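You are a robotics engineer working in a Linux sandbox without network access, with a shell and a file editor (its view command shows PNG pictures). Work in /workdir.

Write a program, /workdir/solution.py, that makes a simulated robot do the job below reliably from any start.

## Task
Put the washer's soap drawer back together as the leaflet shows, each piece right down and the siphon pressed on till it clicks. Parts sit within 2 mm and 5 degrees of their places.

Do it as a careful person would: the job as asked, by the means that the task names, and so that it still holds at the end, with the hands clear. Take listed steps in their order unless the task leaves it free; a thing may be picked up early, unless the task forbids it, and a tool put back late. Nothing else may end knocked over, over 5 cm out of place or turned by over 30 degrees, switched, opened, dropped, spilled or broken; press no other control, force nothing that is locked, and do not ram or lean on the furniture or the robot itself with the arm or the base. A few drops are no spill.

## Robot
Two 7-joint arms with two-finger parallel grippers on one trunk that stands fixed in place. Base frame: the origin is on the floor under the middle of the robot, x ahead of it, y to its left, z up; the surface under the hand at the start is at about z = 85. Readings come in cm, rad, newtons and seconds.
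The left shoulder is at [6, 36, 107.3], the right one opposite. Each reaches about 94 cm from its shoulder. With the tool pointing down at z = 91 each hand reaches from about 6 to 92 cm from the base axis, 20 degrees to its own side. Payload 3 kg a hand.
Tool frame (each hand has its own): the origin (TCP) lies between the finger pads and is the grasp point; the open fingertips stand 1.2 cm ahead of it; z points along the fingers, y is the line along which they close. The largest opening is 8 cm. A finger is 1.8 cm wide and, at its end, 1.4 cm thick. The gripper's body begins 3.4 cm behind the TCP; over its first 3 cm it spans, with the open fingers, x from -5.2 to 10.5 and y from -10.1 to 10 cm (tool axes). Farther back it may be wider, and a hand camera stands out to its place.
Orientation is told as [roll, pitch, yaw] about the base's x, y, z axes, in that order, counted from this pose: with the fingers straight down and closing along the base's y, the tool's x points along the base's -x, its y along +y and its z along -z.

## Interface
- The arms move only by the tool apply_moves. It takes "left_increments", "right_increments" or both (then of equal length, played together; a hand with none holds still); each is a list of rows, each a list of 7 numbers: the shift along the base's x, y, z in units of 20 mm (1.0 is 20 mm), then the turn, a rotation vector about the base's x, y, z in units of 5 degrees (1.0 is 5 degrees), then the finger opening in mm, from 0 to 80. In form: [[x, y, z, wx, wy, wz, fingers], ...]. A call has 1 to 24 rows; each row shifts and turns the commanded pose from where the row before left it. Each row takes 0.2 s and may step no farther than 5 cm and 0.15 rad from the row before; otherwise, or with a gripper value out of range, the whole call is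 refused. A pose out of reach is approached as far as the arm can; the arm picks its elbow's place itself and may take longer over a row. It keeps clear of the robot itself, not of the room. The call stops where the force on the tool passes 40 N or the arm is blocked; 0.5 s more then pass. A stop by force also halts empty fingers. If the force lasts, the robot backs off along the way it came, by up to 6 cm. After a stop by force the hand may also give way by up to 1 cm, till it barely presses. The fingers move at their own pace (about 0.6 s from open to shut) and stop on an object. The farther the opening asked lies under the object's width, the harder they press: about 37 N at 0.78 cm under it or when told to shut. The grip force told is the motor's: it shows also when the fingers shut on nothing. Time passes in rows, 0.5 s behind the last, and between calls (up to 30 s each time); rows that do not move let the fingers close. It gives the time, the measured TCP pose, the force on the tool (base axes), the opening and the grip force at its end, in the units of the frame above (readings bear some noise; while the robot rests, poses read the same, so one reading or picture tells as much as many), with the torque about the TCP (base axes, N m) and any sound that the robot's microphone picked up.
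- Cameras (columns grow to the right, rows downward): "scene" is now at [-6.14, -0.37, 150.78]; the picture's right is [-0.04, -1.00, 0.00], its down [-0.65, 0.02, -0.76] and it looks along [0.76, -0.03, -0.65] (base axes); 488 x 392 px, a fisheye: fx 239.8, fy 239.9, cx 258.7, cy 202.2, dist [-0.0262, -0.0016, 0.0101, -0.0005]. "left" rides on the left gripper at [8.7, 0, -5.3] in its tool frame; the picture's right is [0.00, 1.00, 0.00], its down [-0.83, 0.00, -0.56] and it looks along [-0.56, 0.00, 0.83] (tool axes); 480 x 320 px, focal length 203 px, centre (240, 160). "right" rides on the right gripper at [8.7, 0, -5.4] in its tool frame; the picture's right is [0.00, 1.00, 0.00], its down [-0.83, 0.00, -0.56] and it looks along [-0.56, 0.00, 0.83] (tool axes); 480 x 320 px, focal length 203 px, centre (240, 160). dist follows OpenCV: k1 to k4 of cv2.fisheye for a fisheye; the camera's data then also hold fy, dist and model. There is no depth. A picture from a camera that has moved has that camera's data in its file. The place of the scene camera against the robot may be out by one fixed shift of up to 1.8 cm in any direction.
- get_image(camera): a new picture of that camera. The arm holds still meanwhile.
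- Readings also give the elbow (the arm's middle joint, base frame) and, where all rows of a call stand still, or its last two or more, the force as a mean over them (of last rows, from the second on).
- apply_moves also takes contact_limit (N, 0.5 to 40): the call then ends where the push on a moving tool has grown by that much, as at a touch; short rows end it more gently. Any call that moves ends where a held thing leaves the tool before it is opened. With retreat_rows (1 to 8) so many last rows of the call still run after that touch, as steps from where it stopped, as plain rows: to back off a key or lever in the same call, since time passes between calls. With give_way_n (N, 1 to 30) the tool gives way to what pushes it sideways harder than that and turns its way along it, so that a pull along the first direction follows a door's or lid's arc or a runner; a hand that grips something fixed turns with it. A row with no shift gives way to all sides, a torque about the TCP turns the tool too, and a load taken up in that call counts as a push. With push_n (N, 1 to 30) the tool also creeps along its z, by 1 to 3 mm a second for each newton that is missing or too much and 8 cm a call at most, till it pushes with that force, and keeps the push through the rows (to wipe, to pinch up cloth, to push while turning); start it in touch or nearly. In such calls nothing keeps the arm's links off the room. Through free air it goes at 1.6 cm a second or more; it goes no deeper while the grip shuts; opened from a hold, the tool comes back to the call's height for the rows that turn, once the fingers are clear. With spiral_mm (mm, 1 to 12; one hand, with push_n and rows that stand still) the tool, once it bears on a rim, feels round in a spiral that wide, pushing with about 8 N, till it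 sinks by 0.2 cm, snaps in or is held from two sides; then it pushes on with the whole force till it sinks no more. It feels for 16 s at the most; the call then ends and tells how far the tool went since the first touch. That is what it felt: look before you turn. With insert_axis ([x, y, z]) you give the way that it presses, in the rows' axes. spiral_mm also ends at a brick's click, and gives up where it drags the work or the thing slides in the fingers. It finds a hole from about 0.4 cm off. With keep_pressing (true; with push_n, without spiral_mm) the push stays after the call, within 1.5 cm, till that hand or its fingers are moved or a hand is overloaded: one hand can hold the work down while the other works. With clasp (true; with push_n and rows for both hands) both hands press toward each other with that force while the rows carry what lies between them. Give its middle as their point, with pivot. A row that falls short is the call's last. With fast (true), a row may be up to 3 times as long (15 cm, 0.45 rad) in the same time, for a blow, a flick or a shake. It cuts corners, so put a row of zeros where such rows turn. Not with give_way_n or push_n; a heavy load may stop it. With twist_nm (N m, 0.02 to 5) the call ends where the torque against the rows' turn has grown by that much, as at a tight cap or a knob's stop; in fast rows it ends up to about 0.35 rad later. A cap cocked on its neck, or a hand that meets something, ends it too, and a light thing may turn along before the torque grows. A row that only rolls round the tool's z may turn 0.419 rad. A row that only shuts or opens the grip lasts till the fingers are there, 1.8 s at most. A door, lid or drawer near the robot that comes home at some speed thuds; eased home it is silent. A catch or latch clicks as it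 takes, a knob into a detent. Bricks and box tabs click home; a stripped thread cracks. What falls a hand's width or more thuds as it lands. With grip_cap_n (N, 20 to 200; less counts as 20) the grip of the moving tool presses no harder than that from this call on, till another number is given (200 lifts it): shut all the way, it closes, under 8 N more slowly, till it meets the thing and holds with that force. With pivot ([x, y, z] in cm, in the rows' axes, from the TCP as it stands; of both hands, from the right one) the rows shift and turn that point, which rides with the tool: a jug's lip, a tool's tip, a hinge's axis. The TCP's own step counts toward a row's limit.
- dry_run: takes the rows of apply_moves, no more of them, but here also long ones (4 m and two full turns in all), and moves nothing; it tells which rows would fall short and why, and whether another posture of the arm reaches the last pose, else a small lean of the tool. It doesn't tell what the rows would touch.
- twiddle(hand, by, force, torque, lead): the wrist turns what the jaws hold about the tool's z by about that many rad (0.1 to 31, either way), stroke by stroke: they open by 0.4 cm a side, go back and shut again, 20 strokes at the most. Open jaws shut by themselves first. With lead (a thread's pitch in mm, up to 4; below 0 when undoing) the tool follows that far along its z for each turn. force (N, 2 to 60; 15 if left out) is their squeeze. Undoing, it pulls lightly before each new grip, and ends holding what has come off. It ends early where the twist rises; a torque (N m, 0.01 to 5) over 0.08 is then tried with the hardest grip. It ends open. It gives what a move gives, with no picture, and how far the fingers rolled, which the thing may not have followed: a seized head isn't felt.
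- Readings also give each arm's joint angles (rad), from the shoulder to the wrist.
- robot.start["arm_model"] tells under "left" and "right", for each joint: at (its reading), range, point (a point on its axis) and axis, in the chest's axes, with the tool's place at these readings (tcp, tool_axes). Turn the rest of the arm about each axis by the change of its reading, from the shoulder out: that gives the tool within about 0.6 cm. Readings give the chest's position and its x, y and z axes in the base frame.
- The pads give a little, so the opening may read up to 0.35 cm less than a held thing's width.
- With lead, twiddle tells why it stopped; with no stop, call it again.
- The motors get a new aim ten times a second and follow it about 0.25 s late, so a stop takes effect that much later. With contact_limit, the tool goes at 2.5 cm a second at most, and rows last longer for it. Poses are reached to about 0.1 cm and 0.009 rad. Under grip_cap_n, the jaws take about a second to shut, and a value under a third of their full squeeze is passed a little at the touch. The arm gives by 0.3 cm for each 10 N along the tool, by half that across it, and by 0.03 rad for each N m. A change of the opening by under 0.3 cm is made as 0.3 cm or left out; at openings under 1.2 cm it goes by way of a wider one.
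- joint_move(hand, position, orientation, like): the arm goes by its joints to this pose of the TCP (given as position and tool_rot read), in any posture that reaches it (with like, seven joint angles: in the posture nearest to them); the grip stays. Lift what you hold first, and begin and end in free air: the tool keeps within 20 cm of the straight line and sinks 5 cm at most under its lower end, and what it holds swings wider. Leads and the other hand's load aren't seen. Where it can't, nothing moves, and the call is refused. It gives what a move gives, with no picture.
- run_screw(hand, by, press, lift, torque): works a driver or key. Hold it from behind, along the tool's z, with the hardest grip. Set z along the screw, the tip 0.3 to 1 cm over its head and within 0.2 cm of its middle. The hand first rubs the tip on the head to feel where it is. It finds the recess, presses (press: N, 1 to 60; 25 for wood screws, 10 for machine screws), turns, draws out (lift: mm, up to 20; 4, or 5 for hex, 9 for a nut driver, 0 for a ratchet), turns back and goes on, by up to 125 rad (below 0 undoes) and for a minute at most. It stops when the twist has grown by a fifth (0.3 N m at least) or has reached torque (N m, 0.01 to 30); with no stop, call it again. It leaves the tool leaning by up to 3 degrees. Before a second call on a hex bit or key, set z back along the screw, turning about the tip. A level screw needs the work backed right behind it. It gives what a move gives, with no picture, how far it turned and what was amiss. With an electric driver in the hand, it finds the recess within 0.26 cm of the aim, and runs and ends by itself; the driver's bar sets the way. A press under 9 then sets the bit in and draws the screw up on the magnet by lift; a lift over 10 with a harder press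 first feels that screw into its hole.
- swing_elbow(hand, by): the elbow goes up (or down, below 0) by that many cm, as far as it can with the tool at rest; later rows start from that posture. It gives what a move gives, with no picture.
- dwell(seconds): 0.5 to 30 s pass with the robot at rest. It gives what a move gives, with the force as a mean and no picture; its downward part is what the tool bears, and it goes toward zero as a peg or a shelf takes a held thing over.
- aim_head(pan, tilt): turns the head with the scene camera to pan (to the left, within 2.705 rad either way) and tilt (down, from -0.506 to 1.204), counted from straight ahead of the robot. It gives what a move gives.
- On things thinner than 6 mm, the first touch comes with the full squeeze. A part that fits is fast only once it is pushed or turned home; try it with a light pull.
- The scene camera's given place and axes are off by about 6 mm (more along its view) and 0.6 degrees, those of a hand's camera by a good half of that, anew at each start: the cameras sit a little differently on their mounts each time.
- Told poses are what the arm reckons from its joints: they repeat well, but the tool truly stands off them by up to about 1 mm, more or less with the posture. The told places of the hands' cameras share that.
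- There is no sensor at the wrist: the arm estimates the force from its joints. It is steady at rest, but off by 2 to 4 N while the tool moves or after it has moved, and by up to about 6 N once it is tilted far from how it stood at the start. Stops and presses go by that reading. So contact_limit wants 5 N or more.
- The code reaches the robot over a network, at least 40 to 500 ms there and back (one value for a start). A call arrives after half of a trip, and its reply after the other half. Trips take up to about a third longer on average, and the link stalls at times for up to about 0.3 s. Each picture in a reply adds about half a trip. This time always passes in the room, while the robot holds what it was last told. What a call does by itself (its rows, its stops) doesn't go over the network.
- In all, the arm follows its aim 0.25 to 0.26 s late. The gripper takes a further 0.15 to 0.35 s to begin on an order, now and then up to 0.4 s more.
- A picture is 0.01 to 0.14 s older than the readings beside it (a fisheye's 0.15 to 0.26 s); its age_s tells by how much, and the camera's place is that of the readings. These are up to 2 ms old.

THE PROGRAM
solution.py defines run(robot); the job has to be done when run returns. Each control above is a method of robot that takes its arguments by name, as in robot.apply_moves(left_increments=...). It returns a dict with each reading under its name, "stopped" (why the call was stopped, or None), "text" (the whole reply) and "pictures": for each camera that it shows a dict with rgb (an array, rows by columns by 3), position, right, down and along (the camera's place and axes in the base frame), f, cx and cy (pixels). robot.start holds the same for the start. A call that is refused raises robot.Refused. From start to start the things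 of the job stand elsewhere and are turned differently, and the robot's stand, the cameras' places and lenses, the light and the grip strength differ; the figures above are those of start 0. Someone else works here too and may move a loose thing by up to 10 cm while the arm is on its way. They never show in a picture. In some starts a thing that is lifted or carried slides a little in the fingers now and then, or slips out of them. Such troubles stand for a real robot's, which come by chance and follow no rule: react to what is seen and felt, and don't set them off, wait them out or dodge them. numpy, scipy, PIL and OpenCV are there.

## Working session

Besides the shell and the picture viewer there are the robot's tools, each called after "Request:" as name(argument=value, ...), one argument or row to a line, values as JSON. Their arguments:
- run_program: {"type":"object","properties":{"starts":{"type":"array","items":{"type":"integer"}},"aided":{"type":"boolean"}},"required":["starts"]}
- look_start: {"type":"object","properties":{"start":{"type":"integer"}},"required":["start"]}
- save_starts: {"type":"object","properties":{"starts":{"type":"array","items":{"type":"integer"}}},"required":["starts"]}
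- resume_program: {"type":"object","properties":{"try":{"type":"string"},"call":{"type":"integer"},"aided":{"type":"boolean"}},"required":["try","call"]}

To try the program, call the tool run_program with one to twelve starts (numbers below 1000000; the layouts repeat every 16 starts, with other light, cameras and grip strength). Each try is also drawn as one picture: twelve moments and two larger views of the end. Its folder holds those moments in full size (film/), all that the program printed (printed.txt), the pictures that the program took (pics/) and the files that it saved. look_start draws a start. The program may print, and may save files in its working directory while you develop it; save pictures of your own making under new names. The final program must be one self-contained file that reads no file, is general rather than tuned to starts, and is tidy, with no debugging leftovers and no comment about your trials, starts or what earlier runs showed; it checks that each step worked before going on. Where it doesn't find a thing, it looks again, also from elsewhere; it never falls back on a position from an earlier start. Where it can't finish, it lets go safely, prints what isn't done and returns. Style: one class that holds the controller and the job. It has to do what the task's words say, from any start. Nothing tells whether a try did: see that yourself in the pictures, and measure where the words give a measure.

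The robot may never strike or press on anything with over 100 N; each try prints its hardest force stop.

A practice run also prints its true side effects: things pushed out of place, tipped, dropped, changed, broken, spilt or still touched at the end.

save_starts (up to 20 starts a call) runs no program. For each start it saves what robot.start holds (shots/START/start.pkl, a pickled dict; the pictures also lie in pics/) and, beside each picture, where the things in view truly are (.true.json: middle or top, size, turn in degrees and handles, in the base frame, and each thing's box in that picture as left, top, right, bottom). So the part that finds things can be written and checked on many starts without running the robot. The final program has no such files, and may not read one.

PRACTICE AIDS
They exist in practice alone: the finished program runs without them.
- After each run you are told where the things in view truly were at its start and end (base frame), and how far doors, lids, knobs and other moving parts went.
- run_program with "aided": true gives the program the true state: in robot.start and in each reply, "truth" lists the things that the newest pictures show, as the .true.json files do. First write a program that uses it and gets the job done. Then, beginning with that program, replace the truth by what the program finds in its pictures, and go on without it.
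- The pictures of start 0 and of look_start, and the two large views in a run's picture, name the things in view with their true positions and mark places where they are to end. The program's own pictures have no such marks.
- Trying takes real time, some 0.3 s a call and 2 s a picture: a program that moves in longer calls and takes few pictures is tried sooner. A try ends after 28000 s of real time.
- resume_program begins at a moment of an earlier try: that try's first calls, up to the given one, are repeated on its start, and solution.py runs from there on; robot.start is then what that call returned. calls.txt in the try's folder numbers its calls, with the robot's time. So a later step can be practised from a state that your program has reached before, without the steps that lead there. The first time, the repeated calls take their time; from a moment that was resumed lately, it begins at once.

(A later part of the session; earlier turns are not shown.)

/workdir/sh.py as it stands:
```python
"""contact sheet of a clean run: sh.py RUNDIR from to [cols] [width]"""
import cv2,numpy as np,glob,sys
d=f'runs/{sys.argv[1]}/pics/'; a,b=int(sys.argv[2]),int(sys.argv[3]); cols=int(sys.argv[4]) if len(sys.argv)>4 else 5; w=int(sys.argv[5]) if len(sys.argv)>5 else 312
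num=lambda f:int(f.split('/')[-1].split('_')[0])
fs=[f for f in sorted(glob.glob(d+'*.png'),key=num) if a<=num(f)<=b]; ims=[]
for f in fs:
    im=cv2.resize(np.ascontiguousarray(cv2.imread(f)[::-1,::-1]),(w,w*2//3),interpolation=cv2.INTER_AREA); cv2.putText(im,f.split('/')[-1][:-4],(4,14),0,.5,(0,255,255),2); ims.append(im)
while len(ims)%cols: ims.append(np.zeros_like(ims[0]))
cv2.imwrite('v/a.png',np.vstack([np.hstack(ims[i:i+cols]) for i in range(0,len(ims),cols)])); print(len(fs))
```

View /workdir/runs/054_start11171/film.png

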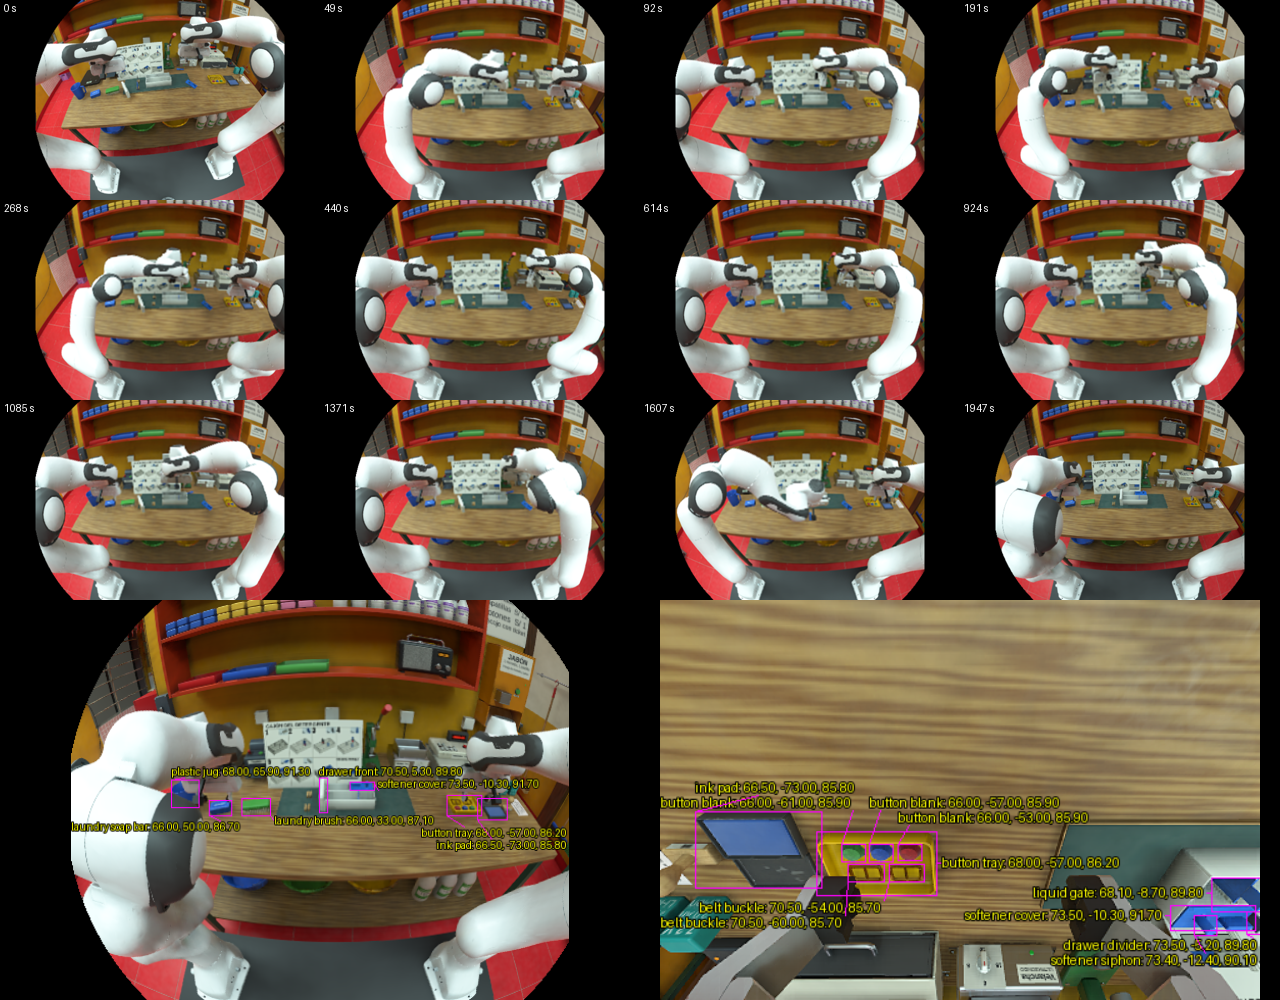

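```bash
cd /workdir && cp solution.py good_054.py; for s in 11171 11256; do echo == $s; grep -iv "apply_moves$\|dry_run$\|get_image$" runs/054_start$s/calls.txt | head -12; ls runs/054_start$s/pics | grep png | sed 's/.png//g; s/_left/L/g; s/_right/R/g' | sort -n | tr '\n' ' '; echo; done
```

```text
== 11171
5 8.8 s aim_head
6 10.0 s dwell
000L 000R 000_scene 008_scene 014R 020L 024L 029L 033L 038L 042L 048R 052R 057R 061R 065R 070R 079L 097L 100L 105L 108L 114L 133R 134L 150L 153L 158L 164L 179R 180L 195L 198L 202L 210R 222R 226R 230R 234R 251R 254R 260R 266R 269R 272R 275R 278R 295R 299R 305R 310R 313R 317R 320R 323R 339R 342R 349R 354R 357R 360R 363R 366R 382R 385R 392R 397R 400R 403R 406R 409R 417R 431R 434R 438R 441R 446R 458R 461R 468R 471R 487R 490R 496R 501R 504R 507R 511R 514R 530R 533R 539R 544R 547R 550R 553R 556R 572R 575R 581R 586R 589R 593R 596R 599R 619R 622R 628R 633R 636R 639R 642R 645R 661R 664R 670R 675R 678R 681R 684R 687R 695R 712L 713R 723L 724R 734L 735R 753L 756L 760L 763L 768L 786R 787L 806L 810L 814L 822R 842R 846R 849R 853R 859R 875L 876R 878L 879R 892R 895R 899R 906L 922R 923L 936L 939L 943L 
== 11256
5 9.9 s aim_head
6 11.1 s dwell
000L 000R 000_scene 009_scene 015R 021L 025L 030L 034L 039L 043L 049R 053R 057R 060R 065R 069R 077L 096R 097L 099R 100L 115L 119L 123L 129L 145R 146L 160L 164L 168L 177R 197L 198R 224R 225L 245L 250L 253L 260R 274R 278R 282R 285R 292R 308L 309R 311L 312R 325R 329R 333R 341L 356R 357L 422L 425L 429L 433L 437L 441L 444L 
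```

```bash
cd /workdir && python3 sh.py 054_start11256 356 444 3 480; sed -n '368,432p' runs/054_start11256/calls.txt | awk '{printf "%s ", substr($4,1,3)}'
```

```text
9
app app app app app app app dry app get dry app get dry app app get dry app app get dry app get dry app app get dry app get dry app 
```

View /workdir/v/a.png

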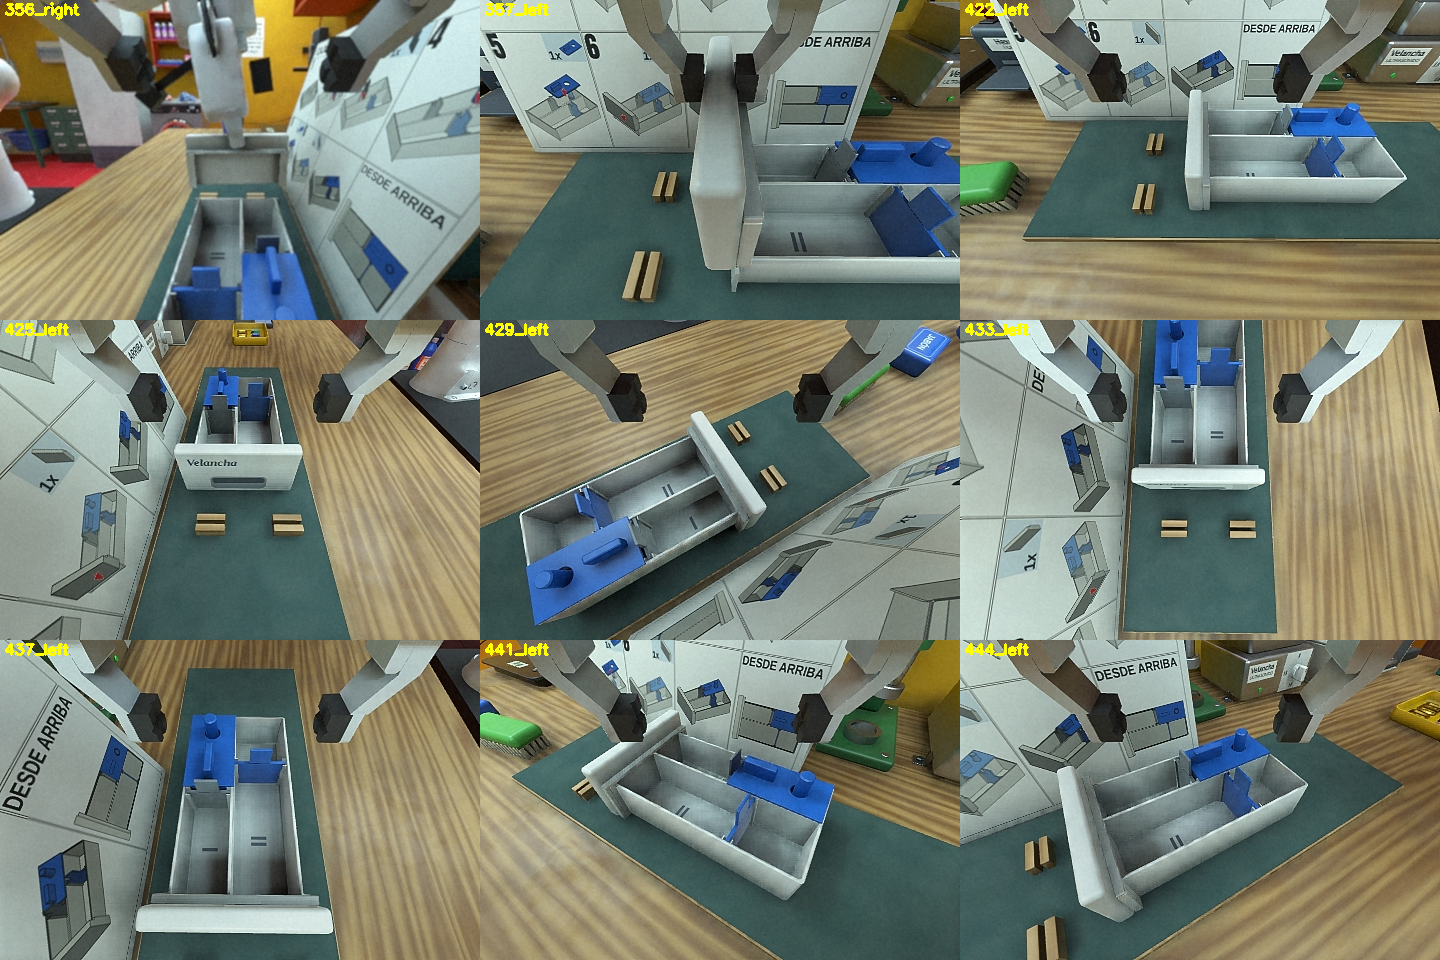

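```bash
cd /workdir && cmp solution.py cand_053.py && echo same-as-tested && python3 - <<'EOF'
import ast,re
src=open('solution.py').read(); t=ast.parse(src)
names=[n.name for n in ast.walk(t) if isinstance(n,ast.FunctionDef)]
names+=[x.id for n in t.body if isinstance(n,ast.Assign) for tg in n.targets for x in ast.walk(tg) if isinstance(x,ast.Name)]
names+=[(a.asname or a.name) for n in t.body if isinstance(n,(ast.Import,ast.ImportFrom)) for a in n.names]
print('unused:',[n for n in set(names) if len(re.findall(r'\b'+n+r'\b',src))<2])
print('classes:',[n.name for n in t.body if isinstance(n,ast.ClassDef)])
EOF
grep -nE "open\(|pickle|truth|imwrite|TODO|debug|start [0-9]|trial|earlier run|np\.load|sleep" solution.py; grep -n "print(" solution.py; wc -l solution.py; cat runs/05[34]_start*/printed.txt | sort | uniq -c | sort -rn; grep -l "slipped" runs/05[34]_start*/printed.txt | wc -l; grep -l "missed" runs/05[34]_start*/printed.txt | wc -l
```

```text
same-as-tested
unused: ['__init__']
classes: ['DrawerJob']
1770:            print(f"Setback: {trouble}.")
1796:            print(f"Giving up: {trouble}.")
1803:        print(f"Not done: {', '.join(missing)}." if missing else "The drawer is back together.")
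1807 solution.py
     16 The drawer is back together.
      9 Setback: the siphon has slipped out of the fingers.
      3 Setback: the fingers missed the siphon.
      2 Setback: the siphon has slid in the fingers.
      2 Setback: the cover has slipped out of the fingers.
      2 Setback: it found no way there; nothing moved.
      1 Setback: the siphon has slid, and the hands would meet.
      1 Setback: the right hand was stopped: out of reach.
      1 Setback: the left hand was stopped: out of reach.
      1 Setback: the gate has slipped out of the fingers.
      1 Setback: the front has not gone home.
      1 Setback: the fingers missed the cover.
      1 Setback: the cover is not to be made out between the fingers.
      1 Setback: the cover has slid in the fingers.
      1 Setback: not where it was: cover.
5
2
```

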